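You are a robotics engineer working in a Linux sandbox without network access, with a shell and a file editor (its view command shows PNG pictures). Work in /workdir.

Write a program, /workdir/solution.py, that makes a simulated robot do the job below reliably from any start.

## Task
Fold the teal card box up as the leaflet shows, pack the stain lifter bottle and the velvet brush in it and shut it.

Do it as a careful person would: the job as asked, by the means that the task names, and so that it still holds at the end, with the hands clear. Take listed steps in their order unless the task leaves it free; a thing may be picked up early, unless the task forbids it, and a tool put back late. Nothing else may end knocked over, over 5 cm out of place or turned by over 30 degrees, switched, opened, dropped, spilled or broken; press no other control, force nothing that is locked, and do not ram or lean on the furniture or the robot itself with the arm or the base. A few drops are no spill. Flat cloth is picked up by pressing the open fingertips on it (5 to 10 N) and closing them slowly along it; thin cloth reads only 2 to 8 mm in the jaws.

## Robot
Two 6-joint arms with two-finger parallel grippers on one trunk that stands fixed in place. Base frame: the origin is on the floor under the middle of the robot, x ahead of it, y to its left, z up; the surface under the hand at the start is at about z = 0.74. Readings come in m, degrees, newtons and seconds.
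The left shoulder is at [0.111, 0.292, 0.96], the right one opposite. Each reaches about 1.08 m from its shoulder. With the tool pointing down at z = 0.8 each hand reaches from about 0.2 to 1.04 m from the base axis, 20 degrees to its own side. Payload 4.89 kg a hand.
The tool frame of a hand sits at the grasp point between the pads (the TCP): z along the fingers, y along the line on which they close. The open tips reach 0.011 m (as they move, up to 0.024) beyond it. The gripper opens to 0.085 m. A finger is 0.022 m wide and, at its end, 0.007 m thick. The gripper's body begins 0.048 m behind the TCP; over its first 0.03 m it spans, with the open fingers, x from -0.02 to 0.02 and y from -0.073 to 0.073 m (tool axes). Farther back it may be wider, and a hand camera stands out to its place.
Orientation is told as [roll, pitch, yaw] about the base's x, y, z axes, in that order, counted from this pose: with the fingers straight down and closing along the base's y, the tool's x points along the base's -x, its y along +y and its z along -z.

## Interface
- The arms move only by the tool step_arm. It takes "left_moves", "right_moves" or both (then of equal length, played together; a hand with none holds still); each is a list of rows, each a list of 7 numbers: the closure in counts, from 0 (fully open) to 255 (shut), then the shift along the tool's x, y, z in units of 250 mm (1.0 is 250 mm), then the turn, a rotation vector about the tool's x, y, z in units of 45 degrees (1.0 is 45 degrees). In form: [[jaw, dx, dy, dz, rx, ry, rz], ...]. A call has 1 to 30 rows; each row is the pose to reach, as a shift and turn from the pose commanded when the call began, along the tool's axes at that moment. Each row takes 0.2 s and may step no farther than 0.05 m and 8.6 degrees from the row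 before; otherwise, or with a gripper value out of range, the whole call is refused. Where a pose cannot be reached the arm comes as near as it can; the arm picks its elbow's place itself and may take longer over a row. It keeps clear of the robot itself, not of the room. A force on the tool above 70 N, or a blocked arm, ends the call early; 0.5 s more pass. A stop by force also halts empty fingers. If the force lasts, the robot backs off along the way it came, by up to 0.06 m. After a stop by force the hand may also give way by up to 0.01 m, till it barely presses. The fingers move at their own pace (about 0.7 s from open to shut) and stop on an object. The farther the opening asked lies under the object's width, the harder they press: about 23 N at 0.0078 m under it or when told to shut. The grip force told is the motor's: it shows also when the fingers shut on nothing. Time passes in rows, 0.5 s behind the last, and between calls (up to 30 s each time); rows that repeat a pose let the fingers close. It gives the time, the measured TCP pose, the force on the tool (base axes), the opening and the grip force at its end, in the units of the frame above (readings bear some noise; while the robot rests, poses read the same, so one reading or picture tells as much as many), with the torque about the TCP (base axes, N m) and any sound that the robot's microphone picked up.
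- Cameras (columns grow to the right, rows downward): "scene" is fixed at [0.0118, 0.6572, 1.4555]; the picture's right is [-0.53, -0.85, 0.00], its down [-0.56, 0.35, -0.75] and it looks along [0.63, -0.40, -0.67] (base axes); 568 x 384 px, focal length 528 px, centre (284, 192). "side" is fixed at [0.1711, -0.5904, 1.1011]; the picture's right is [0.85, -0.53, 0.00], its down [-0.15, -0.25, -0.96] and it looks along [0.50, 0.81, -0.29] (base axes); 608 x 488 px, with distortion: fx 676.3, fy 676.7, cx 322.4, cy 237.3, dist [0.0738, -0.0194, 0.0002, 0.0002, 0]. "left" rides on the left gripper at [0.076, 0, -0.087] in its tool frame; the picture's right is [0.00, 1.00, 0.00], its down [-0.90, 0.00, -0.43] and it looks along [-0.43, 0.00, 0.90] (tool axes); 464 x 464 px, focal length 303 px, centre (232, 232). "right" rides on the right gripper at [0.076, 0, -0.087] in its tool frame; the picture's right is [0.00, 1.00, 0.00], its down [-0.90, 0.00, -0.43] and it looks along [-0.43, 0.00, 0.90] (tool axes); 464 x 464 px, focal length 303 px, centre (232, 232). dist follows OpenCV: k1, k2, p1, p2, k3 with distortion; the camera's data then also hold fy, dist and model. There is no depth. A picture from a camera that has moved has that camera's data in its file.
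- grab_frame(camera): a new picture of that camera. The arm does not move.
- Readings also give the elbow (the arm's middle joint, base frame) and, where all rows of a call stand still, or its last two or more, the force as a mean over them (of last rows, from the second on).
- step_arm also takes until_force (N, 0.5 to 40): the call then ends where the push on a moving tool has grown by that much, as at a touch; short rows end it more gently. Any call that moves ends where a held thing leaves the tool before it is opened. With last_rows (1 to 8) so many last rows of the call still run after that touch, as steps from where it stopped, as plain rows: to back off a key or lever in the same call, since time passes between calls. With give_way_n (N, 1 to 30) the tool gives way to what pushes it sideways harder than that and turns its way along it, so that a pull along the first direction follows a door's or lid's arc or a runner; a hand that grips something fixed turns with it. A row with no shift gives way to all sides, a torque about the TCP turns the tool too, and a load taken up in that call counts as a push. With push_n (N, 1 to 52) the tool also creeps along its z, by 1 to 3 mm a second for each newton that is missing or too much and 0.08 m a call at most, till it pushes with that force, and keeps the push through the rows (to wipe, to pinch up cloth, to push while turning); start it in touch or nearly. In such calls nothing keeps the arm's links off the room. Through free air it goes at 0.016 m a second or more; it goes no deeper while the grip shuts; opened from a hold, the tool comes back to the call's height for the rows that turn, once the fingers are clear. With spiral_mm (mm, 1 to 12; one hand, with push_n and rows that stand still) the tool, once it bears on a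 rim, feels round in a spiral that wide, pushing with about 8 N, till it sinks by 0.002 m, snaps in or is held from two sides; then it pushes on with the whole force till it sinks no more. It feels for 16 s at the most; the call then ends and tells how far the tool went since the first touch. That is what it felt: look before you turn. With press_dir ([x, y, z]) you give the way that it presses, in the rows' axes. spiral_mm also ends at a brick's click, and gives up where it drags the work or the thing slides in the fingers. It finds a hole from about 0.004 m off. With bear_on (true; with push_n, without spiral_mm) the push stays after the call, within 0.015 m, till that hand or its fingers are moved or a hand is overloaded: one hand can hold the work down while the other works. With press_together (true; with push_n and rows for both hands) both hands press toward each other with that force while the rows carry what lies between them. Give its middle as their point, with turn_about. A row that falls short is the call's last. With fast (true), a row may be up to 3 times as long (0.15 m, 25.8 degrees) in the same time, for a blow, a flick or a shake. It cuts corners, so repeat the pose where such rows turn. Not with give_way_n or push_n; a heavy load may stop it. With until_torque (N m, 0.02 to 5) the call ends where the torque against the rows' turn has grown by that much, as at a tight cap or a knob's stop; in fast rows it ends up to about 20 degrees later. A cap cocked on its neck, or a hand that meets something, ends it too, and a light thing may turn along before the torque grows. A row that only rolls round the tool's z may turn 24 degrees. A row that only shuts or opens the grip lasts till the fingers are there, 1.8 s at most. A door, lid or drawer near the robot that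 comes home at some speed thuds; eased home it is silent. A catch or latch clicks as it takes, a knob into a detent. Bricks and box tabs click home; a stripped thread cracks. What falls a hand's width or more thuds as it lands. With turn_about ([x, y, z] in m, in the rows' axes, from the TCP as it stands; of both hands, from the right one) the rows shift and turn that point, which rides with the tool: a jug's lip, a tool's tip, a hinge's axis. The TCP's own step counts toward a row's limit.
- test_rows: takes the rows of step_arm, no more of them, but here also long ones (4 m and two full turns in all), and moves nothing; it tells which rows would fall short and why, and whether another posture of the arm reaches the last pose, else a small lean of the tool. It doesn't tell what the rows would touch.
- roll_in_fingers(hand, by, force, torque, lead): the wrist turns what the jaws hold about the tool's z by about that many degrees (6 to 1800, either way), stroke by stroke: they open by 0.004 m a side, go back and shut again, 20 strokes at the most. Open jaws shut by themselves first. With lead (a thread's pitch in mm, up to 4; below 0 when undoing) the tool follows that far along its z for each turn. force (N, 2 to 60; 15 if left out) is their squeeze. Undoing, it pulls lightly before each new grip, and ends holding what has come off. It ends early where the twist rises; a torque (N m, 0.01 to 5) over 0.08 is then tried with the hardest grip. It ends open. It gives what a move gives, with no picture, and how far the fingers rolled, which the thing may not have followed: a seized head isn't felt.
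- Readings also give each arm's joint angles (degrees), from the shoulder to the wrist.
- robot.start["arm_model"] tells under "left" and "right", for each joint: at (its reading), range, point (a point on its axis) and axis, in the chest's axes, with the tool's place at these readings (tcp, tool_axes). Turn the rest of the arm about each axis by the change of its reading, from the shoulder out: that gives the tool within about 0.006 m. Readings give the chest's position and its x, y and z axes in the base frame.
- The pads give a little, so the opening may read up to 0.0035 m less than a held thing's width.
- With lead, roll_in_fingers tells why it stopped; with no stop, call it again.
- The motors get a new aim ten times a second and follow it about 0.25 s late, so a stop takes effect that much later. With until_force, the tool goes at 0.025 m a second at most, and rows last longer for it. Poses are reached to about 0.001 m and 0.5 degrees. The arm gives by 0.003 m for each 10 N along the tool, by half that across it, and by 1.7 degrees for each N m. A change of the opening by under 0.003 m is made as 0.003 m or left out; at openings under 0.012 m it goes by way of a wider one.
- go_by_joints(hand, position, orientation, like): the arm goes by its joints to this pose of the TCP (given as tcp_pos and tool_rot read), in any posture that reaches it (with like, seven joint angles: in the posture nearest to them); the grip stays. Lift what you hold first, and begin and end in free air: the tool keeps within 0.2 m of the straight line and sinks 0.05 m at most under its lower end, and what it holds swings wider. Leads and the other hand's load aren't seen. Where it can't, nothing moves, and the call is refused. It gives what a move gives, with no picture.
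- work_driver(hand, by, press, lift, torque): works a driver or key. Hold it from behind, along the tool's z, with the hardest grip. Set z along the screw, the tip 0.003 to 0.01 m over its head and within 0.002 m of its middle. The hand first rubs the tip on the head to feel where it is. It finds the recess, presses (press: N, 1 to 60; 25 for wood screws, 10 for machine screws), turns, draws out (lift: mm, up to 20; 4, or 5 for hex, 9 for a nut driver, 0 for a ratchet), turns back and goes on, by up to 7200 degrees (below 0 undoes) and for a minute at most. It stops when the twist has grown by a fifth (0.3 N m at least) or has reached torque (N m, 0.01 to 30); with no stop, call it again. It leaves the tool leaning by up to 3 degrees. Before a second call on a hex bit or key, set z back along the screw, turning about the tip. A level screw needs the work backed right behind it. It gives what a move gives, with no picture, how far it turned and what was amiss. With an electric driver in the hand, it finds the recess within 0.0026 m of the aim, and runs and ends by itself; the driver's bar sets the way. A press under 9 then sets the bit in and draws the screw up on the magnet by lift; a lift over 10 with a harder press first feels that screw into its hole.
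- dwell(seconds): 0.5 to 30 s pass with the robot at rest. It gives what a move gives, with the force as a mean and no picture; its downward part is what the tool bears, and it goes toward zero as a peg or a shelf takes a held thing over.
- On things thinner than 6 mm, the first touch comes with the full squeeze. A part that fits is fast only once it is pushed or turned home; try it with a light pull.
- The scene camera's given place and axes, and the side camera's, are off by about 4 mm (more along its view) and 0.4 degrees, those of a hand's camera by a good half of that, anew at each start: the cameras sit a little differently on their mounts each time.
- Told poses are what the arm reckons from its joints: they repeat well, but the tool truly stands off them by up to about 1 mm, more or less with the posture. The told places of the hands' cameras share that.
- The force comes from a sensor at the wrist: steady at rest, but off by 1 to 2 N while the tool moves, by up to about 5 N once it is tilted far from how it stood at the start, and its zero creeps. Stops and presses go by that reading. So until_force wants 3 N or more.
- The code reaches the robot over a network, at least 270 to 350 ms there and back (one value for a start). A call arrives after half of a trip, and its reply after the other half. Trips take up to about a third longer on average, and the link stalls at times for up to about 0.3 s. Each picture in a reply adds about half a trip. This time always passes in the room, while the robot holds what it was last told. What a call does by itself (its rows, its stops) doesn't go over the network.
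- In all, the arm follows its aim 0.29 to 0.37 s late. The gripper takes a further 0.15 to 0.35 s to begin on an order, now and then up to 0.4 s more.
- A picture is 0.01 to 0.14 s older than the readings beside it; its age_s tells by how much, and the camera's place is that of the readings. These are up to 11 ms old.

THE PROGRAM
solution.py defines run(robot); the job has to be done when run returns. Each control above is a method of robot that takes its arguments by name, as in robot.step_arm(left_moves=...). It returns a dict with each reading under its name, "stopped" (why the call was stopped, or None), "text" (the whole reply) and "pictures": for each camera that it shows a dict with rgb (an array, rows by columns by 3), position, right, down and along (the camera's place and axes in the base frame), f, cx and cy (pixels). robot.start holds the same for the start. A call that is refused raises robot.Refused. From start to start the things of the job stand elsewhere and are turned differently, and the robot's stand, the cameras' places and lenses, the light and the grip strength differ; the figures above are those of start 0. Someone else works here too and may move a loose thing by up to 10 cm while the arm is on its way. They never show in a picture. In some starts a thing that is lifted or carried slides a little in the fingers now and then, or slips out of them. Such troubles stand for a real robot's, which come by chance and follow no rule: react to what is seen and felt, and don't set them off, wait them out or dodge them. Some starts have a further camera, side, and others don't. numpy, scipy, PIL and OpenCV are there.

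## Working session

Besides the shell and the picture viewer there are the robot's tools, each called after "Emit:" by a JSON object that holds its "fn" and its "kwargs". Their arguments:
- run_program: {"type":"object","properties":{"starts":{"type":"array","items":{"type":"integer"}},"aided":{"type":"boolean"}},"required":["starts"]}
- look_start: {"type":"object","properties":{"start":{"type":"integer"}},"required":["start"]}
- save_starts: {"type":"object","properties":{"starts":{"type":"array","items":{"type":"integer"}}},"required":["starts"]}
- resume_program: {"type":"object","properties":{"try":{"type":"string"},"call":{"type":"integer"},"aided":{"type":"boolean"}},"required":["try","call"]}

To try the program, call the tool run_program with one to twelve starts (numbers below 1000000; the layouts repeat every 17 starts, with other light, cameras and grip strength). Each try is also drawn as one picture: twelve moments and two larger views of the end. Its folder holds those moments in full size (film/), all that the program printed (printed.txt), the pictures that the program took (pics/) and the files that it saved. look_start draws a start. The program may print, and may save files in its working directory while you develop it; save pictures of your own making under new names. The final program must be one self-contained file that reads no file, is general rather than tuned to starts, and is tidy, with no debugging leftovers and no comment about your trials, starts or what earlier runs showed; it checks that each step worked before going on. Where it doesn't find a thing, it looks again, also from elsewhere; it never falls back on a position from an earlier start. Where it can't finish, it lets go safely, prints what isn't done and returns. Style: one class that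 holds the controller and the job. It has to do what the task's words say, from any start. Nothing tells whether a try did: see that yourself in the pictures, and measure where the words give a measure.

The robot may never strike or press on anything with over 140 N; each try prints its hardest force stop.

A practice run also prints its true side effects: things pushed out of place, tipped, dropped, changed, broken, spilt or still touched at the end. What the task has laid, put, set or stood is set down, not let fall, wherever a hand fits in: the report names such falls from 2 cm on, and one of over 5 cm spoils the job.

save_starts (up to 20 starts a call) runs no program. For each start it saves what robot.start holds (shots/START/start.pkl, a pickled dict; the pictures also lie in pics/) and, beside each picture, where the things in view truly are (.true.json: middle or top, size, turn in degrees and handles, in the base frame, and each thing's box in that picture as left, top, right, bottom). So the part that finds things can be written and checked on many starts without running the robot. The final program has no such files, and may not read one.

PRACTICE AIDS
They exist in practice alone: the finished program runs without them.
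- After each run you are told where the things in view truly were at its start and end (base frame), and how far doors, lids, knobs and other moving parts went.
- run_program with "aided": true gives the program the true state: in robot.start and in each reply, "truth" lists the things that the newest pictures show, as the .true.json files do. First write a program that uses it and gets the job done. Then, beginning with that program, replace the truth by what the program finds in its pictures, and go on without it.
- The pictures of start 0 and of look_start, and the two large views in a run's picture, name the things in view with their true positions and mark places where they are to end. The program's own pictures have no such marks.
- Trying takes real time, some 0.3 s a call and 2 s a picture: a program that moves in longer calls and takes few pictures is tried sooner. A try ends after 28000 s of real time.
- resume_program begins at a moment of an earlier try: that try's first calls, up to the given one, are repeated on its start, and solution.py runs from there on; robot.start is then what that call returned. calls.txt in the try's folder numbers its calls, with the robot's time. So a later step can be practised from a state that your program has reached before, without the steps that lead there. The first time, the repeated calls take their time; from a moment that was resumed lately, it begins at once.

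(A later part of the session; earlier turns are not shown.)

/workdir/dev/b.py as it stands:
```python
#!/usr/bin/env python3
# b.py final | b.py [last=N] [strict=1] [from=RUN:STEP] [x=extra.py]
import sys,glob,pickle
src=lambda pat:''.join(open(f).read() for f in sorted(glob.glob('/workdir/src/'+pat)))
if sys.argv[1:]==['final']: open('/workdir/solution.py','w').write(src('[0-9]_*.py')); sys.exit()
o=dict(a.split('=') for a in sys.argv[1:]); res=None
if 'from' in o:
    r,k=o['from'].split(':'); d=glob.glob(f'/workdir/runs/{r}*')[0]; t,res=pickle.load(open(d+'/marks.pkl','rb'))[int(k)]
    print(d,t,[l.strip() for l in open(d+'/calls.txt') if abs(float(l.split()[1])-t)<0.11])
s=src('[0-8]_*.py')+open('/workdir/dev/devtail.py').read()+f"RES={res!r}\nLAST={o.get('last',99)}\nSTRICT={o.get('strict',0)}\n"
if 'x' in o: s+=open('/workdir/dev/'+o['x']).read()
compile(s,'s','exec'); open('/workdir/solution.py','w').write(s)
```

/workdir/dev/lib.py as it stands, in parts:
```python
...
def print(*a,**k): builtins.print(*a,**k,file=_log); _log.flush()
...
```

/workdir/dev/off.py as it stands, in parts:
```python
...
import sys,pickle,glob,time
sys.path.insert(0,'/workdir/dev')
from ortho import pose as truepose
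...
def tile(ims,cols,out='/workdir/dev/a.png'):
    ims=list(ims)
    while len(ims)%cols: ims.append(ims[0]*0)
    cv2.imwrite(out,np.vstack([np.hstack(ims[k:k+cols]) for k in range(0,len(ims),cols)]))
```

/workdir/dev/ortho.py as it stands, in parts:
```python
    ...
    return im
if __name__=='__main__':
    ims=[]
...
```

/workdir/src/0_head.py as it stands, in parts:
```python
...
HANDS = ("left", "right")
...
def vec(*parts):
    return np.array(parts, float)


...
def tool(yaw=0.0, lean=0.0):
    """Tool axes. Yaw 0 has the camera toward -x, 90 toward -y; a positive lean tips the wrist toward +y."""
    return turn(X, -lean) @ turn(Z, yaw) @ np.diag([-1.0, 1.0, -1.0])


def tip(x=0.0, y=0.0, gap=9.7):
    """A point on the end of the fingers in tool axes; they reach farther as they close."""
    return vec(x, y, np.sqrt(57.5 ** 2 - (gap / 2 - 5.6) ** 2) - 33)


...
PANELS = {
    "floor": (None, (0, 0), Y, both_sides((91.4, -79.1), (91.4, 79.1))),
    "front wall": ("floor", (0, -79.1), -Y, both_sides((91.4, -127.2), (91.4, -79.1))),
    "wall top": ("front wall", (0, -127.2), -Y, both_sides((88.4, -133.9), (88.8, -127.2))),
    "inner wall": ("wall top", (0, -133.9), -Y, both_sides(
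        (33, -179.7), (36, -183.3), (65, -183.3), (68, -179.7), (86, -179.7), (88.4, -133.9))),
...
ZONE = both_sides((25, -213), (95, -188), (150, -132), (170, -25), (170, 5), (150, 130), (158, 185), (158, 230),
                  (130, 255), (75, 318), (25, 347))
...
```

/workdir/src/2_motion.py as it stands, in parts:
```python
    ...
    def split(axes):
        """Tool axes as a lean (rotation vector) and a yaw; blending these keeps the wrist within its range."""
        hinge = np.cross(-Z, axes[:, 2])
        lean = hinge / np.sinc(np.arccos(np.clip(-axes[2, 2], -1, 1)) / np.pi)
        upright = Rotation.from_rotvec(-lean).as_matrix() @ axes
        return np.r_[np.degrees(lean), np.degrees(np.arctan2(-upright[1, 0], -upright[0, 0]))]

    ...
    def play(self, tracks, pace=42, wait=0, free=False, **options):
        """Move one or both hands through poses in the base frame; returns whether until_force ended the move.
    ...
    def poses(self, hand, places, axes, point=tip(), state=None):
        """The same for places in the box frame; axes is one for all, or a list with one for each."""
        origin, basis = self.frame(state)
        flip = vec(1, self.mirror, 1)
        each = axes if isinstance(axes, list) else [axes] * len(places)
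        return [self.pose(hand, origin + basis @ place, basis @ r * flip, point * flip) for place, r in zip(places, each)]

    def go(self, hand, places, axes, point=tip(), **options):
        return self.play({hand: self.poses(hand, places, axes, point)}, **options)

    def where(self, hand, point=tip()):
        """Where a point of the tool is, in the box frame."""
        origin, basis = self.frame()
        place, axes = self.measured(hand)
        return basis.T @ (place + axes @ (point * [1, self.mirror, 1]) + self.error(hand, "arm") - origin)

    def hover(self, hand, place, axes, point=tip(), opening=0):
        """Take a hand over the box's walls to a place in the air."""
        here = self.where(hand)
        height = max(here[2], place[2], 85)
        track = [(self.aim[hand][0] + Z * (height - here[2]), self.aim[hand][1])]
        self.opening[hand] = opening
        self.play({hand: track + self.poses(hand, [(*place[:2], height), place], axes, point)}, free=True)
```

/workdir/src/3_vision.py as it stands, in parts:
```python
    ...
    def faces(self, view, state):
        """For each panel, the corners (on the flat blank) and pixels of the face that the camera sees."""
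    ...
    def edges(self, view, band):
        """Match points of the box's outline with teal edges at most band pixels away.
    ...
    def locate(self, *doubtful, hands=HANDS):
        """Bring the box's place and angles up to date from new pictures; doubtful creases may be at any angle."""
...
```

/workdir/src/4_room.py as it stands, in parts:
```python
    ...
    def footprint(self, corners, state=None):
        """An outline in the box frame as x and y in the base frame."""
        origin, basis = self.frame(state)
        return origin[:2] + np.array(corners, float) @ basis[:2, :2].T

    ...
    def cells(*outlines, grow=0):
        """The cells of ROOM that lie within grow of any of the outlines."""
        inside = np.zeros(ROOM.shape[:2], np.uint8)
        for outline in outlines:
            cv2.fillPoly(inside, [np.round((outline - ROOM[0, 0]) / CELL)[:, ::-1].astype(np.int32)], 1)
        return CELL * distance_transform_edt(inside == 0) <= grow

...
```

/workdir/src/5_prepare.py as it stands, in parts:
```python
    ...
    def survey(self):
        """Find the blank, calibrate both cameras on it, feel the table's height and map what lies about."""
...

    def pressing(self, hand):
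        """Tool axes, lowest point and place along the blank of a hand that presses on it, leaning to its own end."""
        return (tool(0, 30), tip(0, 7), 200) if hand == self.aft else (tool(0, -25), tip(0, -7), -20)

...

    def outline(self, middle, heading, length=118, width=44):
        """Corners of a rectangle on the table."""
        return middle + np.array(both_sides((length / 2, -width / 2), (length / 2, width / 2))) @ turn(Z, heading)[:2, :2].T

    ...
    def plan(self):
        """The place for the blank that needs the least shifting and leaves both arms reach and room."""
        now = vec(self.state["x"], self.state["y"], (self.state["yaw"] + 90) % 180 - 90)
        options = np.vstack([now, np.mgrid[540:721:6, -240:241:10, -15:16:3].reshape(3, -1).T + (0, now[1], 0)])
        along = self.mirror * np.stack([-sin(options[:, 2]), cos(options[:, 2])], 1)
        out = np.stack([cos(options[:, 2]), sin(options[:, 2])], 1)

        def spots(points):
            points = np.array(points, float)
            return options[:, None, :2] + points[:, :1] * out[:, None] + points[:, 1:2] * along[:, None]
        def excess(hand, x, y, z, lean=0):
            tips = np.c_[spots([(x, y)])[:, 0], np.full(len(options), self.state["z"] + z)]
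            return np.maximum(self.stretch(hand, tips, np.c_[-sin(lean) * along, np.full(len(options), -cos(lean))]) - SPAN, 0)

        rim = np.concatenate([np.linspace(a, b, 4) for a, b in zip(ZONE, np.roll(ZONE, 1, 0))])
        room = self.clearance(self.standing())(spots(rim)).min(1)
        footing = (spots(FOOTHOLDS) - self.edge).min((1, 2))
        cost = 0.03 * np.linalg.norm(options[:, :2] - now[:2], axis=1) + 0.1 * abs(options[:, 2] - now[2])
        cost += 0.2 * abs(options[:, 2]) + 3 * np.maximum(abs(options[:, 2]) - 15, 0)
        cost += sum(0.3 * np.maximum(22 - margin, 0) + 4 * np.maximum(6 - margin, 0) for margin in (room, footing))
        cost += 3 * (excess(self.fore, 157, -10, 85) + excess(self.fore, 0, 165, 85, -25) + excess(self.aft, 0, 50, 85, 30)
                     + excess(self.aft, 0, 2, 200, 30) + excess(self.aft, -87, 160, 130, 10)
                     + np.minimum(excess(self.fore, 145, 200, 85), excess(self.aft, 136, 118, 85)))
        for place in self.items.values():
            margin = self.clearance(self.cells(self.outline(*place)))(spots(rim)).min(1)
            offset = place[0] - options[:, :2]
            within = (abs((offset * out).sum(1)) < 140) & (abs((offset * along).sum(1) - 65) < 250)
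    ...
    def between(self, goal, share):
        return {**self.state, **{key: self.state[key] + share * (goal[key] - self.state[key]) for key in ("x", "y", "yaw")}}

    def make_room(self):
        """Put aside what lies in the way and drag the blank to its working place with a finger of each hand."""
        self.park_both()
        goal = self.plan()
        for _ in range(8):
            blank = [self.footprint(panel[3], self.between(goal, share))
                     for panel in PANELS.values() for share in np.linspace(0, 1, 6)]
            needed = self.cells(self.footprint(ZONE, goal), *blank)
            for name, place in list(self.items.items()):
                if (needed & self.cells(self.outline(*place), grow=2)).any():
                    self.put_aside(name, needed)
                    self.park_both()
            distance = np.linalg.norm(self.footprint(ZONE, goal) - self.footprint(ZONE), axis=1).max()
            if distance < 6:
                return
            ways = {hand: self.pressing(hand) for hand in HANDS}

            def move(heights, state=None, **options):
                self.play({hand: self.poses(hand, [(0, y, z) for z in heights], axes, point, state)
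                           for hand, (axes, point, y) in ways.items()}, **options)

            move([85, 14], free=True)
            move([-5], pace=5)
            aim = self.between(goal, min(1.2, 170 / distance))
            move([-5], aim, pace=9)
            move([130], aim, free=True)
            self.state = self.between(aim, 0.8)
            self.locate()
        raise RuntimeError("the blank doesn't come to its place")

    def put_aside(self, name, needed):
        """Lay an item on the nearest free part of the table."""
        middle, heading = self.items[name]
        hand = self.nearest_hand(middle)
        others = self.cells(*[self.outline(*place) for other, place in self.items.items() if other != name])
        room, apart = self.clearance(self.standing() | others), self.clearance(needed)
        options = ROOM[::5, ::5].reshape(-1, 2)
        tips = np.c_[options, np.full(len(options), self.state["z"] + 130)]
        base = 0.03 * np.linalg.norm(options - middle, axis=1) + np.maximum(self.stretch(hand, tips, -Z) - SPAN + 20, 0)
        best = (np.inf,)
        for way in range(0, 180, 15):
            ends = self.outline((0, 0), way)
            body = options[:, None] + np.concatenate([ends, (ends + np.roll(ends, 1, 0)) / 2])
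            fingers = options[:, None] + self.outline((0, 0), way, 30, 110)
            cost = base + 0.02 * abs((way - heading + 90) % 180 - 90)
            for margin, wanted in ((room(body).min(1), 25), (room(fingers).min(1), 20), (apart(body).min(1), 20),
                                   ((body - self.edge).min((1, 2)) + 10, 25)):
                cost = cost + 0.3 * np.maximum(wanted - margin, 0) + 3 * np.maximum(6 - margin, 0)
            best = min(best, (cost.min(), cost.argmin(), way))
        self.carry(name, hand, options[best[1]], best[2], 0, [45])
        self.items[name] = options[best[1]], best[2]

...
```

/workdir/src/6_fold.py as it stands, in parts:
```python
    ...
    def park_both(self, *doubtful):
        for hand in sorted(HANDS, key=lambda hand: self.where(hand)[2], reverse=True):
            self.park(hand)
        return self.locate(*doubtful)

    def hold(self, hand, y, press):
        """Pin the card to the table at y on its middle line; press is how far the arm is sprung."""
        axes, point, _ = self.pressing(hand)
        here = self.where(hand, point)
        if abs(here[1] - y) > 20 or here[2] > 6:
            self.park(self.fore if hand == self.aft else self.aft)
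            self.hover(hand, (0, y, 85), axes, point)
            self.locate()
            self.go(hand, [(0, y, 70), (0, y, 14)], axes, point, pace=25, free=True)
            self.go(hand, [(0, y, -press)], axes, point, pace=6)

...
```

```bash
cd /workdir && cat $(dev/L)/log.txt | cut -c1-220
```

```text
== 0 find the blank, the bottle and the brush 0.0
     1.2 B [435.  491.6 250.1] f[-0.2  0.  -0.5] g85  bottle@[557. 537. 750.] y8.0 t0  brush@[ 729. -105.  751.] y94.0 t0  
     3.5 B [550.1 580.1 295.8] f[-0.6 -0.4 -0.3] g85 F [549.8  19.9 295.7] f[ 0.1 -0.2  1. ] g85   
     6.2 B [549.9 580.6 294.5] f[-0.5 -0.3 -0.2] F [549.9  19.9 295.7] f[ 0.1 -0.2  1.1]   
    16.4 F [  -3.4 -117.2  176.2] f[-0.7  0.  -0.4] B [-33.9 229.7 174.3] f[-1.  -0.1  1.2]   
    22.9 F [  -3.1 -118.7  175.7] f[-0.4  0.2 -0.3] B [-33.3 229.5 175.8] f[-0.6  0.   0.4]   
    29.4 F [ -1.3 -14.5  21.5] f[-0.6  0.7 -0.3]   
    31.9 F [ -0.1 -13.8   6.4] f[-0.4  0.9  0.2]   stopped in row 8 (left hand): the force on the tool changed by as much
    33.4 F [ -0.1 -13.8   6. ] f[-1.1  0.1  4.1]   
    35.1 F [ -1.  -15.  153.7] f[-0.4  0.4 -0.9]   
    40.0 B [ -0.5 193.7  22.1] f[-0.8  0.6 -0.6]   
    42.7 B [ -0.1 193.9   6.9] f[-0.5  0.8  0. ]   stopped in row 9 (right hand): the force on the tool changed by as muc
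    44.2 B [ -0.  193.9   6.4] f[-3.4  0.8  4.4]   
    45.9 B [ -0.3 194.3 153.1] f[-0.5  0.5 -0.8]   
calib [[53, 53], [113, 113], [66, 66], [90, 90], [125, 125], [145, 145], [139, 139], [118, 118]] z 738.5 [[0.5, -0.2, -0.0], [0.2, -1.1, 1.3], [-0.5, 0.1, 0.0], [0.1, -0.9, -3.6]] [0.6 0.5 0.2] edge [ 434. -196.]
spot bottle [557.8 535.1] 7.4 0.97 [ 0.8 -1.9] -0.6
spot brush [ 726.7 -103.9] 88.4 0.71 [-2.3  1.1] -5.6
== 1 lay the blank where the hands have room 45.9
    53.5 F [  -0.6 -170.2  169.4] f[-0.4  0.9 -0.1]   
    58.0 B [ -0.5 299.6 210.5] f[-0.3 -0.2 -0.3]   
L0 err [0.3 0.6 0.2] [[90, 90], [81, 81]]  0.2s
plan [ 632.4  275.1 -174.5] [ 612.   275.1 -180. ]
    64.1 F [  1.2 -12.8  17.9] f[-1.4  0.8 -0.7] B [  0.3 193.6  17.6] f[-0.9  1.5  0. ]   
    66.0 F [  0.5 -14.    4.8] f[-4.2  0.8 16.8] B [  0.4 193.6   5.2] f[-1.7  0.1 12.9]   
    68.1 F [-19.4 -17.5   4.7] f[ 2.5 -0.5 16.8] B [-42.3 191.    5.3] f[ 6.6  2.1 12.8]   
    69.8 F [-23.  -16.6 132.6] f[-0.7  0.8 -1.4] B [-46.9 191.  132.4] f[-0.4  0.3 -1.6]   
L1 err [ 0.7  0.1 -0.1] [[91, 108], [162, 162]]  0.2s
    72.7 F [  0.  -13.   17.6] f[-1.   0.5 -0.6] B [  0.3 193.2  18.9] f[-1.7  1.1 -0.4]   
    74.6 F [  0.6 -13.8   4.6] f[-5.5  0.8 19.2] B [ -0.6 193.9   4.8] f[-5.2  0.5 12.5]   
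    76.1 F [ -1.9 -14.3   4.9] f[ 2.1  0.7 18.5] B [-18.1 194.2   5.3] f[ 7.2  1.9 11.2]   
    77.8 F [ -5.6 -13.7 131.4] f[-0.8  0.6 -1.8] B [-21.1 194.6 132.8] f[-1.4  0.7 -1.4]   
L2 err [ 0.7  0.1 -0. ] [[77, 98], [158, 158]]  0.1s
    80.6 F [ -0.3 -12.8  18.1] f[-0.9  0.6 -0.5] B [ -0.9 193.   18.1] f[-0.7  1.2 -0.3]   
    82.5 F [  0.6 -13.7   4.7] f[-4.4  1.2 18.1] B [ -0.2 194.1   4.9] f[-5.6 -0.3 14.8]   
    83.8 F [  0.2 -13.8   4.8] f[-0.1  0.3 16.7] B [-11.3 195.2   5.2] f[ 6.2  0.5 11.4]   
    85.5 F [ -1.5 -13.3 132. ] f[-0.5  1.3 -1.5] B [-14.6 195.4 132.6] f[-0.4  0.7 -1.7]   
L3 err [ 0.8 -0.   0.1] [[80, 101], [159, 159]]  0.2s
    88.5 F [  0.3 -13.5  18.1] f[-0.9  0.9 -0.9] B [  0.  193.   18.2] f[-1.7  0.8 -0.7]   
    90.5 F [  0.3 -13.    4.8] f[-2.9  3.7 17.5] B [  0.4 193.8   5.2] f[-2.5  0.4 14.4]   
    91.8 F [  0.  -13.2   4.7] f[-2.4 -0.2 16.6] B [-10.2 194.6   5.2] f[ 7.4  2.1 12.2]   
    93.5 F [ -0.3 -13.1 132.4] f[-0.4  0.4 -1.2] B [-13.7 194.6 132.1] f[-0.1  0.6 -1.5]   
L4 err [ 0.9 -0.6  0. ] [[69, 99], [156, 156]]  0.2s
    96.3 F [ -0.2 -13.   17.1] f[-0.5  1.2 -0.2] B [  0.2 193.9  18.3] f[-0.8  0.3 -0.5]   
    98.0 F [ -0.2 -13.4   4.6] f[-4.8  1.7 17.8] B [  0.3 193.9   5. ] f[-4.7  2.1 13.4]   
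    99.3 F [ -0.2 -13.3   4.6] f[-4.2 -0.1 17.1] B [-10.  195.2   5.4] f[6.1 0.  8.8]   
   101.0 F [ -1.8 -12.2 132.6] f[-0.5  0.9 -1. ] B [-13.6 195.2 133.3] f[-1.   0.6 -1.8]   
L5 err [ 0.7 -0.2 -0.1] [[83, 103], [158, 158]]  0.1s
   103.8 F [  0.6 -13.6  17.3] f[-1.1  0.5 -0.6] B [  0.1 193.4  18.4] f[-1.6  1.  -0.2]   
   105.5 F [ -0.3 -14.5   4.8] f[-4.   1.6 16.8] B [  0.4 193.6   5. ] f[-4.4  2.1 14. ]   
   106.8 F [ -0.1 -14.    4.8] f[-4.2 -1.9 16.6] B [ -9.2 194.6   5.4] f[ 6.5  1.3 12.6]   
   108.5 F [ -0.6 -13.5 132.8] f[-0.7  0.9 -1.5] B [-12.4 194.3 132.9] f[-0.5  1.2 -1.2]   
L6 err [ 0.6 -0.3 -0.1] [[76, 99], [153, 153]]  0.2s
   111.4 F [ -0.  -13.   17.6] f[-1.   0.9  0.2] B [ -0.1 193.9  17.4] f[-0.8  0.5 -1. ]   
   113.1 F [  0.1 -13.4   4.7] f[-6.2  2.5 17.4] B [ -0.1 193.8   4.8] f[-3.1  0.5 12.6]   
   114.4 F [  0.3 -13.5   4.7] f[-6.9 -0.5 17.7] B [ -8.7 195.    5.4] f[6.1 1.7 9.7]   
   116.1 F [ -0.4 -12.4 132.9] f[-0.8  0.2 -1.2] B [-12.9 194.6 133.3] f[-1.   0.9 -1.2]   
L7 err [ 0.7 -0.  -0.2] [[78, 99], [155, 155]]  0.2s
   118.9 F [ -0.5 -13.9  17. ] f[-0.5  0.6 -0.3] B [  1.4 193.7  18.3] f[-1.3  0.5 -0.3]   
   120.7 F [ -0.3 -13.9   4.7] f[-4.7  1.  18.2] B [  0.1 194.3   5. ] f[-2.5  3.1 14.8]   
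   122.0 F [  0.  -13.8   4.6] f[-6.6 -0.5 17.7] B [ -8.6 194.5   5.3] f[ 6.   1.4 11.7]   
   123.7 F [ -0.3 -12.7 132.2] f[-1.   0.8 -1. ] B [-12.5 194.  132.3] f[-0.2  1.1 -1.5]   
L8 err [ 0.6 -0.4 -0.2] [[81, 100], [154, 154]]  0.2s
!! the blank doesn't come to its place
Traceback (most recent call last):
  File "solution.py", line 1110, in g
    try: f()
         ~^^
  File "solution.py", line 686, in make_room
    raise RuntimeError("the blank doesn't come to its place")
RuntimeError: the blank doesn't come to its place

During handling of the above exception, another exception occurred:

Traceback (most recent call last):
  File "solution.py", line 1119, in run
    try: d.run()
         ~~~~~^^
  File "solution.py", line 124, in run
    step()
    ~~~~^^
  File "solution.py", line 1113, in g
    if STRICT: raise SystemError(e)
               ^^^^^^^^^^^^^^^^^^^^
SystemError: the blank doesn't come to its place
```

```bash
cd /workdir && python3 -c "
import pickle
for l in pickle.load(open('runs/037_start4/looks.pkl','rb')):
    print({k:round(float(l['true'][k]),1) for k in ('x','y','yaw')})
"; grep -n "drag\|def " dev/lib.py | head -60; grep -ln "drag" dev/e*.py
```

```text
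{'x': 632.0, 'y': 275.8, 'yaw': -174.8}
{'x': 616.5, 'y': 276.0, 'yaw': -176.1}
{'x': 613.5, 'y': 276.0, 'yaw': -176.8}
{'x': 612.8, 'y': 275.8, 'yaw': -177.1}
{'x': 612.2, 'y': 275.8, 'yaw': -177.1}
{'x': 612.2, 'y': 275.8, 'yaw': -177.1}
{'x': 612.0, 'y': 275.8, 'yaw': -177.1}
{'x': 612.0, 'y': 275.8, 'yaw': -177.1}
{'x': 612.0, 'y': 275.8, 'yaw': -177.1}
5:def print(*a,**k): builtins.print(*a,**k,file=_log); _log.flush()
7:def rpy(r,p,y): return Rot.from_euler('xyz',[r,p,y],degrees=True).as_matrix()@R0
8:def rot(axis,deg):
10:def tool(z,x):
13:def sd(a): return np.sin(np.radians(a))
14:def cd(a): return np.cos(np.radians(a))
15:def tipz(g): return 11+np.sqrt(57.5**2-(g/2-5.6)**2)-44
16:def jaw(g): return float(np.clip(255*(1-g/85.3),0,255))
17:def V(*a): return np.array(a,float)
21:def tdict(r): return {t['name'].replace('teal card box ',''):t for t in r['truth']}
23:    def __init__(s,robot):
30:    def keep(s):
32:    def retrue(s):
40:    def setpose(s,c,yaw):
42:    def meas(s,h): return np.array(s.last[h+'_tcp_pos'],float),rpy(*s.last[h+'_tool_rot'])
43:    def rows(s,h,poses):
46:    def play(s,tr,**kw):
66:    def seg(s,st,p,R,j,v=40,w=8,n=1):
70:    def W(s,pt,Rb,off):
72:    def way(s,h,pts,Rb,off=(0,0,24.2),j=None,v=40,n=1,st=None):
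77:    def go(s,h,pts,Rb,off=(0,0,24.2),j=None,v=40,n=1,tag=None,**kw):
80:    def sync(s,h):
84:    def where(s,h,off=(0,0,24.2)):
86:    def show(s,tag,h,off=(0,0,24.2)):
90:    def snap(s,cam,name):
93:    def dwell(s,t): s.last=s.r.dwell(seconds=t)
94:    def lift(s,h,hinge,out,L,Rb,of,top,push=10,drop=13,hold=0,tag=''):
105:    def retrue_keep(s,_): s.retrue()
108:def chain(fw,wt,iw,s,out=1.5):
111:def ears(c,h,sy,top=157):
113:        def E(a,r=42,d=13): return [sg*(94+r*-sd(a)+d*cd(a)),sy*(75.7+r*cd(a)+d*sd(a)),14]
118:def frontup(c):
126:def roll(c):
140:def d2(a): return V(0,cd(a),sd(a))
141:def lidpt(bw,ld,s=148.1,out=1.5): return V(0,79.1,1.5)+47.9*d2(bw)+s*d2(bw+ld)+out*d2(bw+ld-90)
142:def ang(c,n): return tdict(c.last)[n]['now']
143:def RE(e): return tool([0,-cd(e),-sd(e)],[0,-sd(e),cd(e)])
145:def RF(l): return tool([0,sd(l),-cd(l)],[0,-1,0])
146:def sup(p,n,R): return p+n*(11*abs(R[:,0]@n)+7*abs(R[:,1]@n))
147:def onlid(bw,ld,R,s=123): return sup(lidpt(bw,ld,s),d2(bw+ld-90),R)
148:def onflap(ld,f,R,s=28,bw=90.5):
150:def backup(c,fl=55):
154:    def st(a): return H+rot([1,0,0],a)@(G+V(0,min(a/5,3),0)-H), rot([1,0,0],a)@R1
163:def shut(c):
```

```bash
cd /workdir && python3 - <<'E'
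import re
p='src/5_prepare.py'; s=open(p).read()
a=s.index('    def pressing(self, hand):'); b=s.index('    def outline(self')
s=s[:a]+'''    def own_end(self, hand):
        """Where along the flat blank a hand presses on it: on the last panel at its own end."""
        return 290 if hand == self.aft else -157

    def feel_table(self, hand):
        """The table's height as this arm tells it."""
        y = self.own_end(hand)
        self.hover(hand, (0, y, 18), tool())
        if not self.go(hand, [(0, y, -12)], tool(), pace=2.5, until_force=4):
            raise RuntimeError("the table isn't where it was seen")
        self.go(hand, [self.where(hand) - 2.5 * Z], tool(), wait=0.4)
        height = self.state["z"] + self.where(hand)[2] - 2.3
        self.go(hand, [(0, y, 150)], tool(), free=True)
        return height

'''+s[b:]
s=s.replace('''        """The place for the blank that needs the least shifting and leaves both arms reach and room."""''','''        """The nearest place for the blank that leaves both arms reach and room; it stays if that is nearly as good."""''')
s=s.replace('''        cost += 0.2 * abs(options[:, 2]) + 3''','''        cost[1:] += 2.5
        cost += 0.2 * abs(options[:, 2]) + 3''')
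a=s.index('        self.park_both()\n        goal = self.plan()'); b=s.index('    def put_aside')
s=s[:a]+'''        def move(heights, state=None, **options):
            self.play({hand: self.poses(hand, [(0, self.own_end(hand), z) for z in heights], tool(), state=state)
                       for hand in HANDS}, **options)

        self.park_both()
        for _ in range(8):
            goal = self.plan()
            blank = [self.footprint(panel[3], self.between(goal, share))
                     for panel in PANELS.values() for share in np.linspace(0, 1, 6)]
            needed = self.cells(self.footprint(ZONE, goal), *blank)
            for name, place in list(self.items.items()):
                if (needed & self.cells(self.outline(*place), grow=2)).any():
                    self.put_aside(name, needed)
                    self.park_both()
            distance = np.linalg.norm(self.footprint(ZONE, goal) - self.footprint(ZONE), axis=1).max()
            if distance < 3:
                return
            move([85, 14], free=True)
            move([-2], pace=5)
            aim = self.between(goal, min(1.05 * distance + 3, 200) / distance)
            for share in np.linspace(0, 1, 4)[1:]:
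                move([-2], self.between(aim, share), pace=9)
            move([170], aim, free=True)
            self.state = self.between(aim, 0.9)
            self.locate()
        raise RuntimeError("the blank doesn't come to its place")

'''+s[b:]
open(p,'w').write(s)
p='src/6_fold.py'; s=open(p).read()
s=s.replace('''        axes, point, _ = self.pressing(hand)
''','''        axes, point = (tool(0, 30), tip(0, 7)) if hand == self.aft else (tool(0, -25), tip(0, -7))
''')
open(p,'w').write(s)
E
python3 dev/b.py strict=1
```

```text
(no output)
```

Emit:
{"fn": "run_program", "kwargs": {"starts": [4], "aided": true}}

```text
start 4: the program ran to its end; ended at 230 s after 116 calls; force stops 0; side effects: care box is still touched; picture: runs/038_start4/film.png
truly, at the start (base frame, m): teal card box middle [0.632, 0.276, 0.741], turned -175.0 degrees; stain lifter bottle middle [0.557, 0.537, 0.75], turned 8.0 degrees; teal card box inside top [0.632, 0.274, 0.743], turned -175.0 degrees; velvet brush middle [0.729, -0.105, 0.751], turned 94.0 degrees; teal card box right front ear middle [0.507, 0.369, 0.741], turned to -0.0 degrees (shut 90.0, open 0.0); teal card box inner wall middle [0.617, 0.433, 0.741], turned to 0.0 degrees (shut 90.0, open 0.0); teal card box wall top middle [0.62, 0.406, 0.741], turned to -0.0 degrees (shut 90.0, open 0.0); teal card box front wall middle [0.622, 0.379, 0.741], turned to -0.0 degrees (shut 90.0, open 0.0); teal card box lid flap middle [0.66, -0.018, 0.741], turned to 0.0 degrees (shut 90.0, open 0.0); scrap tray middle [0.535, 0.715, 0.755], turned -90.0 degrees; teal card box right lid wing middle [0.546, 0.063, 0.741], turned to 0.0 degrees (shut 90.0, open 0.0); teal card box right side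 middle [0.517, 0.265, 0.741], turned to 0.0 degrees (shut 90.0, open 0.0); teal card box lid middle [0.651, 0.075, 0.741], turned to 0.0 degrees (shut 90.0, open 0.0); teal card box right back ear middle [0.527, 0.163, 0.741], turned to 0.0 degrees (shut 90.0, open 0.0); teal card box back wall middle [0.642, 0.173, 0.741], turned to -0.0 degrees (shut 90.0, open 0.0); teal card box left lid wing middle [0.756, 0.082, 0.741], turned to 0.0 degrees (shut 90.0, open 0.0)
truly, at the end (base frame, m): teal card box middle [0.617, 0.276, 0.741], turned -179.0 degrees; stain lifter bottle middle [0.557, 0.537, 0.75], turned 8.0 degrees; teal card box inside top [0.617, 0.275, 0.743], turned -179.0 degrees; velvet brush middle [0.729, -0.105, 0.751], turned 94.0 degrees; teal card box back wall middle [0.618, 0.173, 0.742], turned to 0.4 degrees (shut 90.0, open 0.0); teal card box inner wall middle [0.616, 0.399, 0.805], turned to 17.9 degrees (shut 90.0, open 0.0); teal card box left back ear middle [0.717, 0.175, 0.765], turned to -10.1 degrees (shut 90.0, open 0.0); teal card box left side middle [0.711, 0.277, 0.765], turned to 83.8 degrees (shut 90.0, open 0.0); teal card box right side middle [0.524, 0.275, 0.766], turned to 85.9 degrees (shut 90.0, open 0.0); teal card box right back ear middle [0.517, 0.174, 0.765], turned to -17.0 degrees (shut 90.0, open 0.0); teal card box wall top middle [0.616, 0.39, 0.779], turned to 7.5 degrees (shut 90.0, open 0.0); teal card box left front ear middle [0.681, 0.352, 0.769], turned to 90.7 degrees (shut 90.0, open 0.0); teal card box lid middle [0.619, 0.075, 0.742], turned to -0.4 degrees (shut 90.0, open 0.0); teal card box right front ear middle [0.552, 0.352, 0.768], turned to 89.2 degrees (shut 90.0, open 0.0); teal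 card box front wall middle [0.616, 0.372, 0.759], turned to 46.9 degrees (shut 90.0, open 0.0); teal card box left lid wing middle [0.724, 0.073, 0.742], turned to 0.1 degrees (shut 90.0, open 0.0)
truly, parts that move: teal card box right front ear turns from 90 (shut) to 0 (open) degrees: -0 at the start, -40 to 157.3 on the way, 89.2 at the end; teal card box inner wall turns from 90 (shut) to 0 (open) degrees: 0 at the start, 0 to 38.6 on the way, 17.9 at the end; teal card box wall top turns from 90 (shut) to 0 (open) degrees: -0 at the start, -0.2 to 19.6 on the way, 7.5 at the end; teal card box front wall turns from 90 (shut) to 0 (open) degrees: -0 at the start, -0.1 to 88.5 on the way, 46.9 at the end; teal card box lid flap turns from 90 (shut) to 0 (open) degrees: 0 at the start, 0 to 0 on the way, 0 at the end; teal card box right lid wing turns from 90 (shut) to 0 (open) degrees: 0 at the start, 0 to 0.1 on the way, 0.1 at the end; teal card box right side turns from 90 (shut) to 0 (open) degrees: 0 at the start, 0 to 149.7 on the way, 85.9 at the end; teal card box lid turns from 90 (shut) to 0 (open) degrees: 0 at the start, -0.6 to 0 on the way, -0.4 at the end
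EXC the box doesn't look as expected
```

```bash
cd /workdir && cat $(dev/L)/log.txt | cut -c1-200 | tail -n +6
```

```text
    24.6 F [  -2.6 -119.   175.5] f[-0.3  0.2 -0.3] B [-34.  229.8 175.3] f[-0.6  0.6 -0.1]   
    30.6 F [   0.9 -156.8   18.9] f[-0.5 -0.1 -0.1]   
    33.0 F [   0.9 -157.1    4.5] f[-0.3  0.1  0.4]   stopped in row 8 (left hand): the force on the tool changed by as much
    34.5 F [   0.9 -157.1    4.3] f[-1.3 -0.1  4.6]   
    36.2 F [  -0.6 -156.9  150.1] f[-0.2  0.5 -0.7]   
    40.3 B [ -0.4 290.3  17.7] f[0.1 0.4 0.6]   
    42.7 B [  0.3 289.8   4.6] f[-0.5 -0.2  1.8]   stopped in row 8 (right hand): the force on the tool changed by as muc
    44.2 B [  0.4 289.9   4.5] f[-0.8 -0.6  4.5]   
    46.0 B [ -0.7 289.3 149.9] f[-0.4  0.4  0.5]   
calib [[53, 53], [112, 112], [66, 66], [90, 90], [125, 125], [144, 144], [141, 141], [120, 120]] z 739.9 [[0.4, -0.2, 0.1], [0.6, -0.6, 0.1], [-0.4, 0.2, -0.1], [0.4, -0.2, -4.9]] [0.4 0.6 0. ] edge [
spot bottle [557.8 535.1] 7.4 0.97 [ 0.8 -1.9] -0.6
spot brush [ 727.  -104.2] 89.4 0.71 [-2.   0.8] -4.6
== 1 lay the blank where the hands have room 46.0
    54.5 F [  -0.1 -170.   169.8] f[-0.   0.1 -0.4]   
    58.5 B [ -0.1 300.4 210.5] f[-1.1  0.6 -0.4]   
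L0 err [0.2 0.7 0.1] [[89, 89], [79, 79]]  0.2s
plan [ 632.5  275.1 -174.6] [ 612.   275.1 -180. ]
    64.3 F [   0.3 -157.2   14.9] f[-0.4  0.5  0.3] B [  0.1 289.5  14.1] f[-0.5  0.6  0.6]   
    66.0 F [   0.7 -157.2    2.2] f[-3.   0.4 11.2] B [  0.5 289.3   2.5] f[-0.9 -0.4  9.9]   
    67.3 F [  -0.6 -157.1    2.3] f[ 0.2  0.9 10.9] B [-15.  289.3   2.5] f[4.2 0.2 8.9]   
    68.6 F [  -2.3 -158.1    2.3] f[ 0.8  0.8 10.9] B [-32.8 287.8   2.5] f[4.1 0.4 9.3]   
    69.9 F [  -4.  -158.1    2.1] f[ 2.1  0.6 10.2] B [-49.7 286.2   2.4] f[4.6 1.  9. ]   
    71.8 F [  -6.4 -158.4  169. ] f[-0.4  0.2 -0.9] B [-53.2 285.9 169.2] f[-0.7  0.2 -0.3]   
L1 err [ 0.6  1.  -0.1] [[98, 98], [107, 107]]  0.2s
plan [ 619.6  275.  -177.7] [ 612.  275. -180.]
    75.7 F [   0.3 -157.3   14.3] f[-0.3  0.5 -0.4] B [  1.  289.7  14.8] f[-0.5  0.8  0.8]   
    77.4 F [   0.7 -157.7    2.2] f[-1.5  0.5  9.1] B [ -0.  289.9   2.5] f[-2.8  1.5 10.2]   
    78.5 F [   0.8 -157.8    2.2] f[-1.9  0.8  9. ] B [ -4.9 290.1   2.6] f[3.9 0.6 9.2]   
    79.7 F [   0.6 -158.1    2.2] f[0.1 0.7 8.5] B [-12.4 289.7   2.7] f[4.1 0.6 8. ]   
    80.8 F [   0.3 -158.     2.3] f[-0.5  0.8  9.3] B [-20.4 289.5   2.4] f[4.3 0.8 9. ]   
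    82.7 F [  -1.1 -157.4  170. ] f[-0.   0.3 -0.7] B [-22.8 289.8 169.7] f[-0.1  0.1 -0.2]   
L2 err [0.5 0.7 0.1] [[68, 68], [119, 119]]  0.2s
plan [ 614.8  275.3 -179.2] [ 614.8  275.3 -179.2]
== 2 fold up the sides 82.7
    87.9 F [   0.2 -170.5  170.2] f[-0.5  0.7 -0.6]   
    90.8 B [ 0.1 43.8 89.6] f[-0.5  0.5 -0.6]   
L3 err [ 0.6 -0.   0.2] [[88, 88], [81, 81]]  0.1s
    93.6 B [ 0.5 43.8 17.5] f[-0.   0.5 -0.9]   
    95.7 B [ 0.8 43.7  2.8] f[-7.5  5.9 34.7]   
   100.6 F [-156.7   -9.2   84.3] f[-0.6  0.6 -0.4]   
L4 err [ 0.5  0.6 -0. ] [[112, 112], [33, 37]] ns=1(0) 0.2s
   103.4 F [-157.9  -10.5    8. ] f[-0.7  0.2  0.1]   
   107.0 F [-133.3  -11.3   30.3] f[-23.   -3.9  11.6] ns=40  
   108.5 F [-156.3   -9.6   28.6] f[-0.   0.2 -0.1] ns=15  
   110.2 F [-156.7  -10.1   84.4] f[-0.3  0.3 -0.7]   
L5 err [0.6 0.8 0.3] [[71, 71], [28, 33]] ns=16(15) 0.3s
   113.1 F [-157.3   -9.2    8.3] f[-0.1  0.   0. ]   
   121.5 F [-71.1 -10.8  20.5] f[-7.   0.1  8.2] ns=150 nfe=-40 nbe=-40  
   123.6 F [-138.2  -10.6   64.4] f[-0.3  0.4 -1. ] ns=86 nfe=-17 nbe=-17  
   125.1 F [-157.7  -10.6   85.1] f[-0.3  0.4 -0.2]   
L6 err [ 0.9 -0.5  0.3] [[15, 33], [32, 32]] ns=85(86) nfe=0(-17) nbe=0(-17) 0.3s
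   129.2 F [157.8  -9.4  84.7] f[-0.6  0.  -0.5]   
L7 err [ 0.9 -0.3  0.1] [[101, 105], [33, 33]] nfe=0(-17) nbe=0(-17) fs=-0(0) 0.2s
   132.0 F [156.9 -10.4   8.5] f[-0.3  0.1 -0.1]   
   135.5 F [132.8 -11.9  32.9] f[14.2 -3.1  7.2] fs=43  
   137.1 F [157.4 -10.2  28.4] f[-1.   0.2  0. ] fs=18  
   138.8 F [157.5 -10.   84.9] f[-0.6  0.   0.1]   
L8 err [ 1.4  0.1 -0.1] [[106, 106], [33, 33]] nfe=0(-17) nbe=0(-17) fs=20(18) 0.3s
   141.7 F [157.5 -10.5   7.7] f[-0.5  0.2 -0.1]   
   150.2 F [71.2 -9.8 22.9] f[ 3.8 -0.3 10. ] fs=146 ffe=-27 fbe=-26  
   152.4 F [138.5  -9.7  65.6] f[-0.4 -0.  -0.1] fs=84 ffe=-10 fbe=-10  
   153.9 F [156.8  -9.4  84.9] f[-0.4  0.3 -0.3]   
L9 err [ 1.3 -1.9 -0.1] [[56, 69], [31, 31]] nfe=0(-17) nbe=0(-17) fs=84(84) ffe=0(-10) fbe=0(-10) 0.4s
== 3 turn in the front ears 153.9
   158.1 F [-135.6 -117.6   83.4] f[-0.3  0.6 -0.2]   
L10 err [ 2.3 -2.   0. ] [[31, 31], [32, 32]] nfe=0(-17) nbe=0(-17) fbe=0(-10) 0.4s
   160.9 F [-136.2 -118.4   14. ] f[-0.3  0.2  0.3]   
   167.6 F [-66.3 -42.1  14. ] f[ 0.9 -0.1  0. ] ns=82 nfe=157  
   169.9 F [ -64.1 -107.5   85.4] f[-0.2 -0.  -0.2] nfe=89  
   171.7 F [-135.6 -117.6   85.4] f[-0.2  0.4  0. ]   
L11 err [ 1.9 -0.7  0.2] [[30, 30], [22, 22]] nfe=90(89) nbe=0(-17) fbe=0(-10) 0.4s
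   175.8 F [ 135.4 -118.7   84.6] f[-0.6 -0.1 -0.3]   
L12 err [ 1.6 -0.1  0.2] [[104, 104], [21, 21]] nbe=0(-17) ffe=-11(-10) fbe=0(-10) 0.3s
   178.5 F [ 136.2 -117.7   13.8] f[-0.8  0.4  0.4]   
   185.2 F [ 65.8 -41.9  14.1] f[-1.1 -0.2  0.5] fs=80 ffe=160  
   187.5 F [  63.7 -108.3   85.3] f[-0.3  0.4 -0.7] ffe=91  
   189.2 F [ 135.8 -118.5   85.7] f[-0.7  0.7 -0.3]   
L13 err [2.  0.3 0.4] [[81, 81], [23, 23]] nbe=0(-17) ffe=89(91) fbe=0(-10) 0.2s
   193.2 F [-120.9  -49.3   31.1] f[-0.5  0.4  0. ]   
   194.9 F [-120.2  -50.1   31.9] f[-0.2  0.4  0.1] ns=86  
   197.8 F [121.1 -49.6  32.6] f[-0.7  0.3  0.2]   
   199.5 F [121.2 -50.6  32.7] f[-0.5  0.4  0.5] fs=84  
== 4 raise the front wall 199.5
   203.5 F [   0.4 -198.4  109.9] f[-0.5  0.6  0.2]   
L14 err [ 0.7 -0.3  0. ] [[63, 63], [20, 20]] fw=-0(-0) iw=-0(0) ns=80(86) nbe=0(-17) fbe=0(-10) 0.3s
   206.6 F [  -0.3 -198.1    8.2] f[-0.6  0.5  0.4]   
   212.1 F [   0.5 -168.4   41.4] f[-2.7 -9.6  8.2] wt=20 iw=39  
   214.0 F [   0.3 -198.8   22.3] f[-0.3  0.8  0.3] wt=7 iw=17  
   215.9 F [   0.4 -198.2  109.7] f[-0.4  0.2  0. ]   
L15 err [-1.3  0.9 -0.7] [[28, 29], [7, 7]] fw=1(0) iw=21(17) ns=80(86) nbe=0(-17) fbe=0(-10) 0.3s
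   219.2 F [   0.1 -198.6    8.8] f[ 0.1 -0.   0.1]   
   225.9 F [ -1.1 -74.3  78.8] f[-0.5 -1.5  2. ] fw=88 wt=14 iw=27  
   227.8 F [  -0.4 -169.7   84.9] f[-0.5 -0.4 -0.4] fw=47 wt=8 iw=18  
   229.3 F [   0.  -197.7  110. ] f[-0.5  0.2  0.2]   
L16 err [-1.5  0.9 -0.8] [[0, 0], [3, 69]] fw=45(47) iw=21(18) ns=80(86) nbe=0(-17) fbe=0(-10) 2.4s
!! the box doesn't look as expected
~~~~~~^^^^^^^^^^^^^^^^^^^^^^^^^^^^
  File "solution.py", line 1091, in locate
    try: return super().locate(*d,**k)
                ~~~~~~~~~~~~~~^^^^^^^^
  File "solution.py", line 445, in locate
    raise RuntimeError("the box doesn't look as expected")
RuntimeError: the box doesn't look as expected

During handling of the above exception, another exception occurred:

Traceback (most recent call last):
  File "solution.py", line 1119, in run
    try: d.run()
         ~~~~~^^
  File "solution.py", line 124, in run
    step()
    ~~~~^^
  File "solution.py", line 1113, in g
    if STRICT: raise SystemError(e)
               ^^^^^^^^^^^^^^^^^^^^
SystemError: the box doesn't look as expected
```

```bash
cd /workdir && cat > dev/lk.py <<'E'
# lk.py RUN i j k ... [true=1] : overlays of saved looks
import sys; sys.path.insert(0,'/workdir/dev')
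from off import *
def load(run):
    d=sorted(glob.glob(f'/workdir/runs/{run}*'))[0]; L=pickle.load(open(d+'/looks.pkl','rb'))
    for l in L:
        for v in l['views']:
            for k in('rgb','clear','teal','label'): v[k]=v[k].astype('f4')
    return L
def overlay(c,v,band=3,sc=1.0):
    im=v['rgb'][:,:,::-1].astype('u1').copy(); im[v['clear']==0]//=2; im[v['clear']==0,2]+=60
    im=cv2.resize(im,None,fx=sc,fy=sc,interpolation=cv2.INTER_CUBIC)
    for n,(f,p) in c.faces(v,c.state).items(): cv2.polylines(im,[np.round(((p+.5)*sc-.5)*8).astype('i4')],True,(255,0,255),1,cv2.LINE_AA,3)
    for p in c.edges(v,band)[3]: cv2.circle(im,tuple(np.round((p+.5)*sc-.5).astype(int)),1,(0,0,255),-1)
    return im
if __name__=='__main__':
    L=load(sys.argv[1]); o=dict(a.split('=') for a in sys.argv[2:] if '=' in a); ims=[]
    for i in [int(a) for a in sys.argv[2:] if '=' not in a]:
        l=L[i]; c=J(); c.mirror=l['mirror']; c.state={**l['after'],**(l['true'] if 'true' in o else {})}
        for v in l['views']:
            im=overlay(c,v,sc=float(o.get('sc',1))) if 'raw' not in o else cv2.resize(v['rgb'][:,:,::-1].astype('u1'),None,fx=float(o.get('sc',1)),fy=float(o.get('sc',1)),interpolation=cv2.INTER_CUBIC)
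            cv2.putText(im,f"L{i} {v['hand']}",(5,18),0,.6,(0,0,255),2); ims.append(im)
    tile(ims,int(o.get('cols',4)))
E
python3 dev/lk.py 038 6 10 15 16 true=1
```

```text
(no output)
```

View /workdir/dev/a.png

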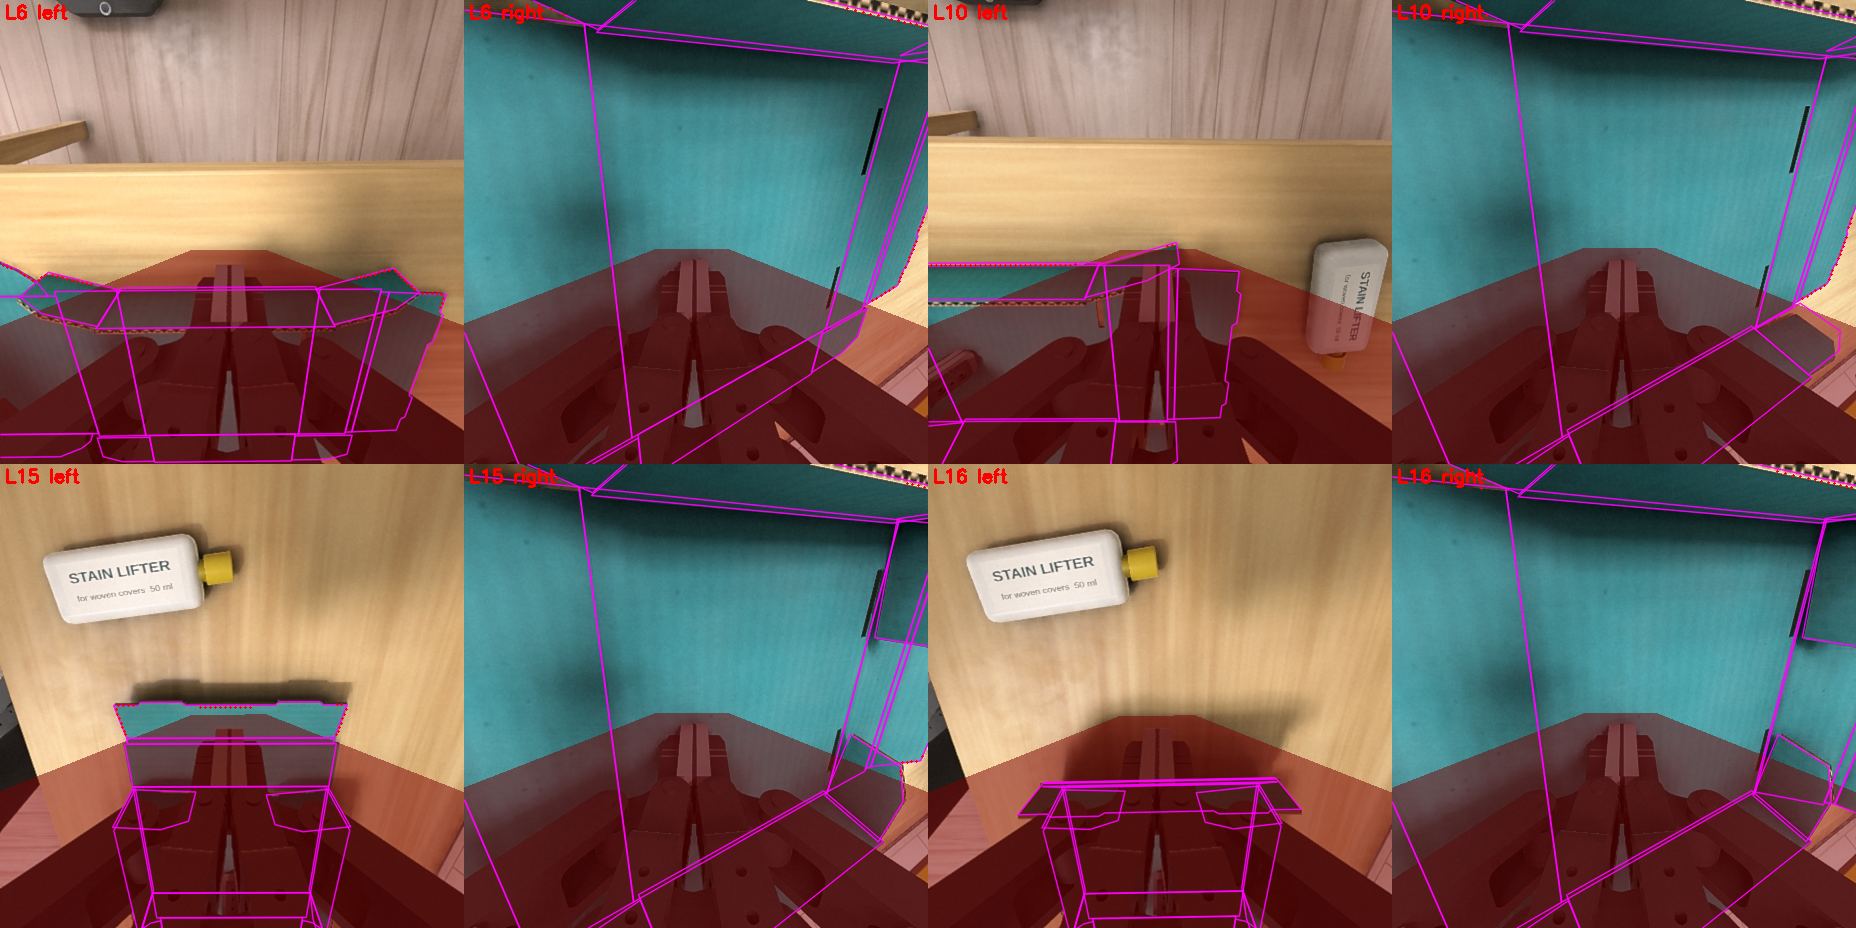

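```bash
cd /workdir && python3 - <<'E'
import sys; sys.path.insert(0,'dev')
from lk import *
V,st,m,T=pickle.load(open('runs/038_start4/survey.pkl','rb'))
L=load('038')
c=J(); c.state={}
ims=[]
for v,gap in ((V[0],85.3),(L[16]['views'][0],0)):
    im=np.clip(255*(v['rgb'][:,:,::-1]/255.)**.6,0,255).astype('u1').copy()
    im=cv2.resize(im,None,fx=2,fy=2,interpolation=cv2.INTER_CUBIC)
    cam=vec(76,0,-87); ax=np.array([[0,1,0],[-.9,0,-.43],[-.43,0,.9]]); ax/=np.linalg.norm(ax,axis=1)[:,None]
    half=gap/2; end=tip(gap=max(gap,9.7))[2]
    for side in(-1,1):
        for part in (((13,half-2,end+2),(13,half+10,end+2),(15,half-2,end-45),(15,half+17,end-45)),((20,half-2,end-42),(20,half+30,end-42),(22,70,-55),(22,half-2,-55))):
            P=np.array([(x*w,side*y,z) for x in(-1,1) for w,y,z in part]); l=(P-cam)@ax.T; px=v['centre']+v['f']*l[:,:2]/l[:,2:]
            cv2.polylines(im,[cv2.convexHull((2*px).astype('i4'))],True,(0,0,255))
    ims.append(im[400:])
tile(ims,2)
E
```

```text
(no output)
```

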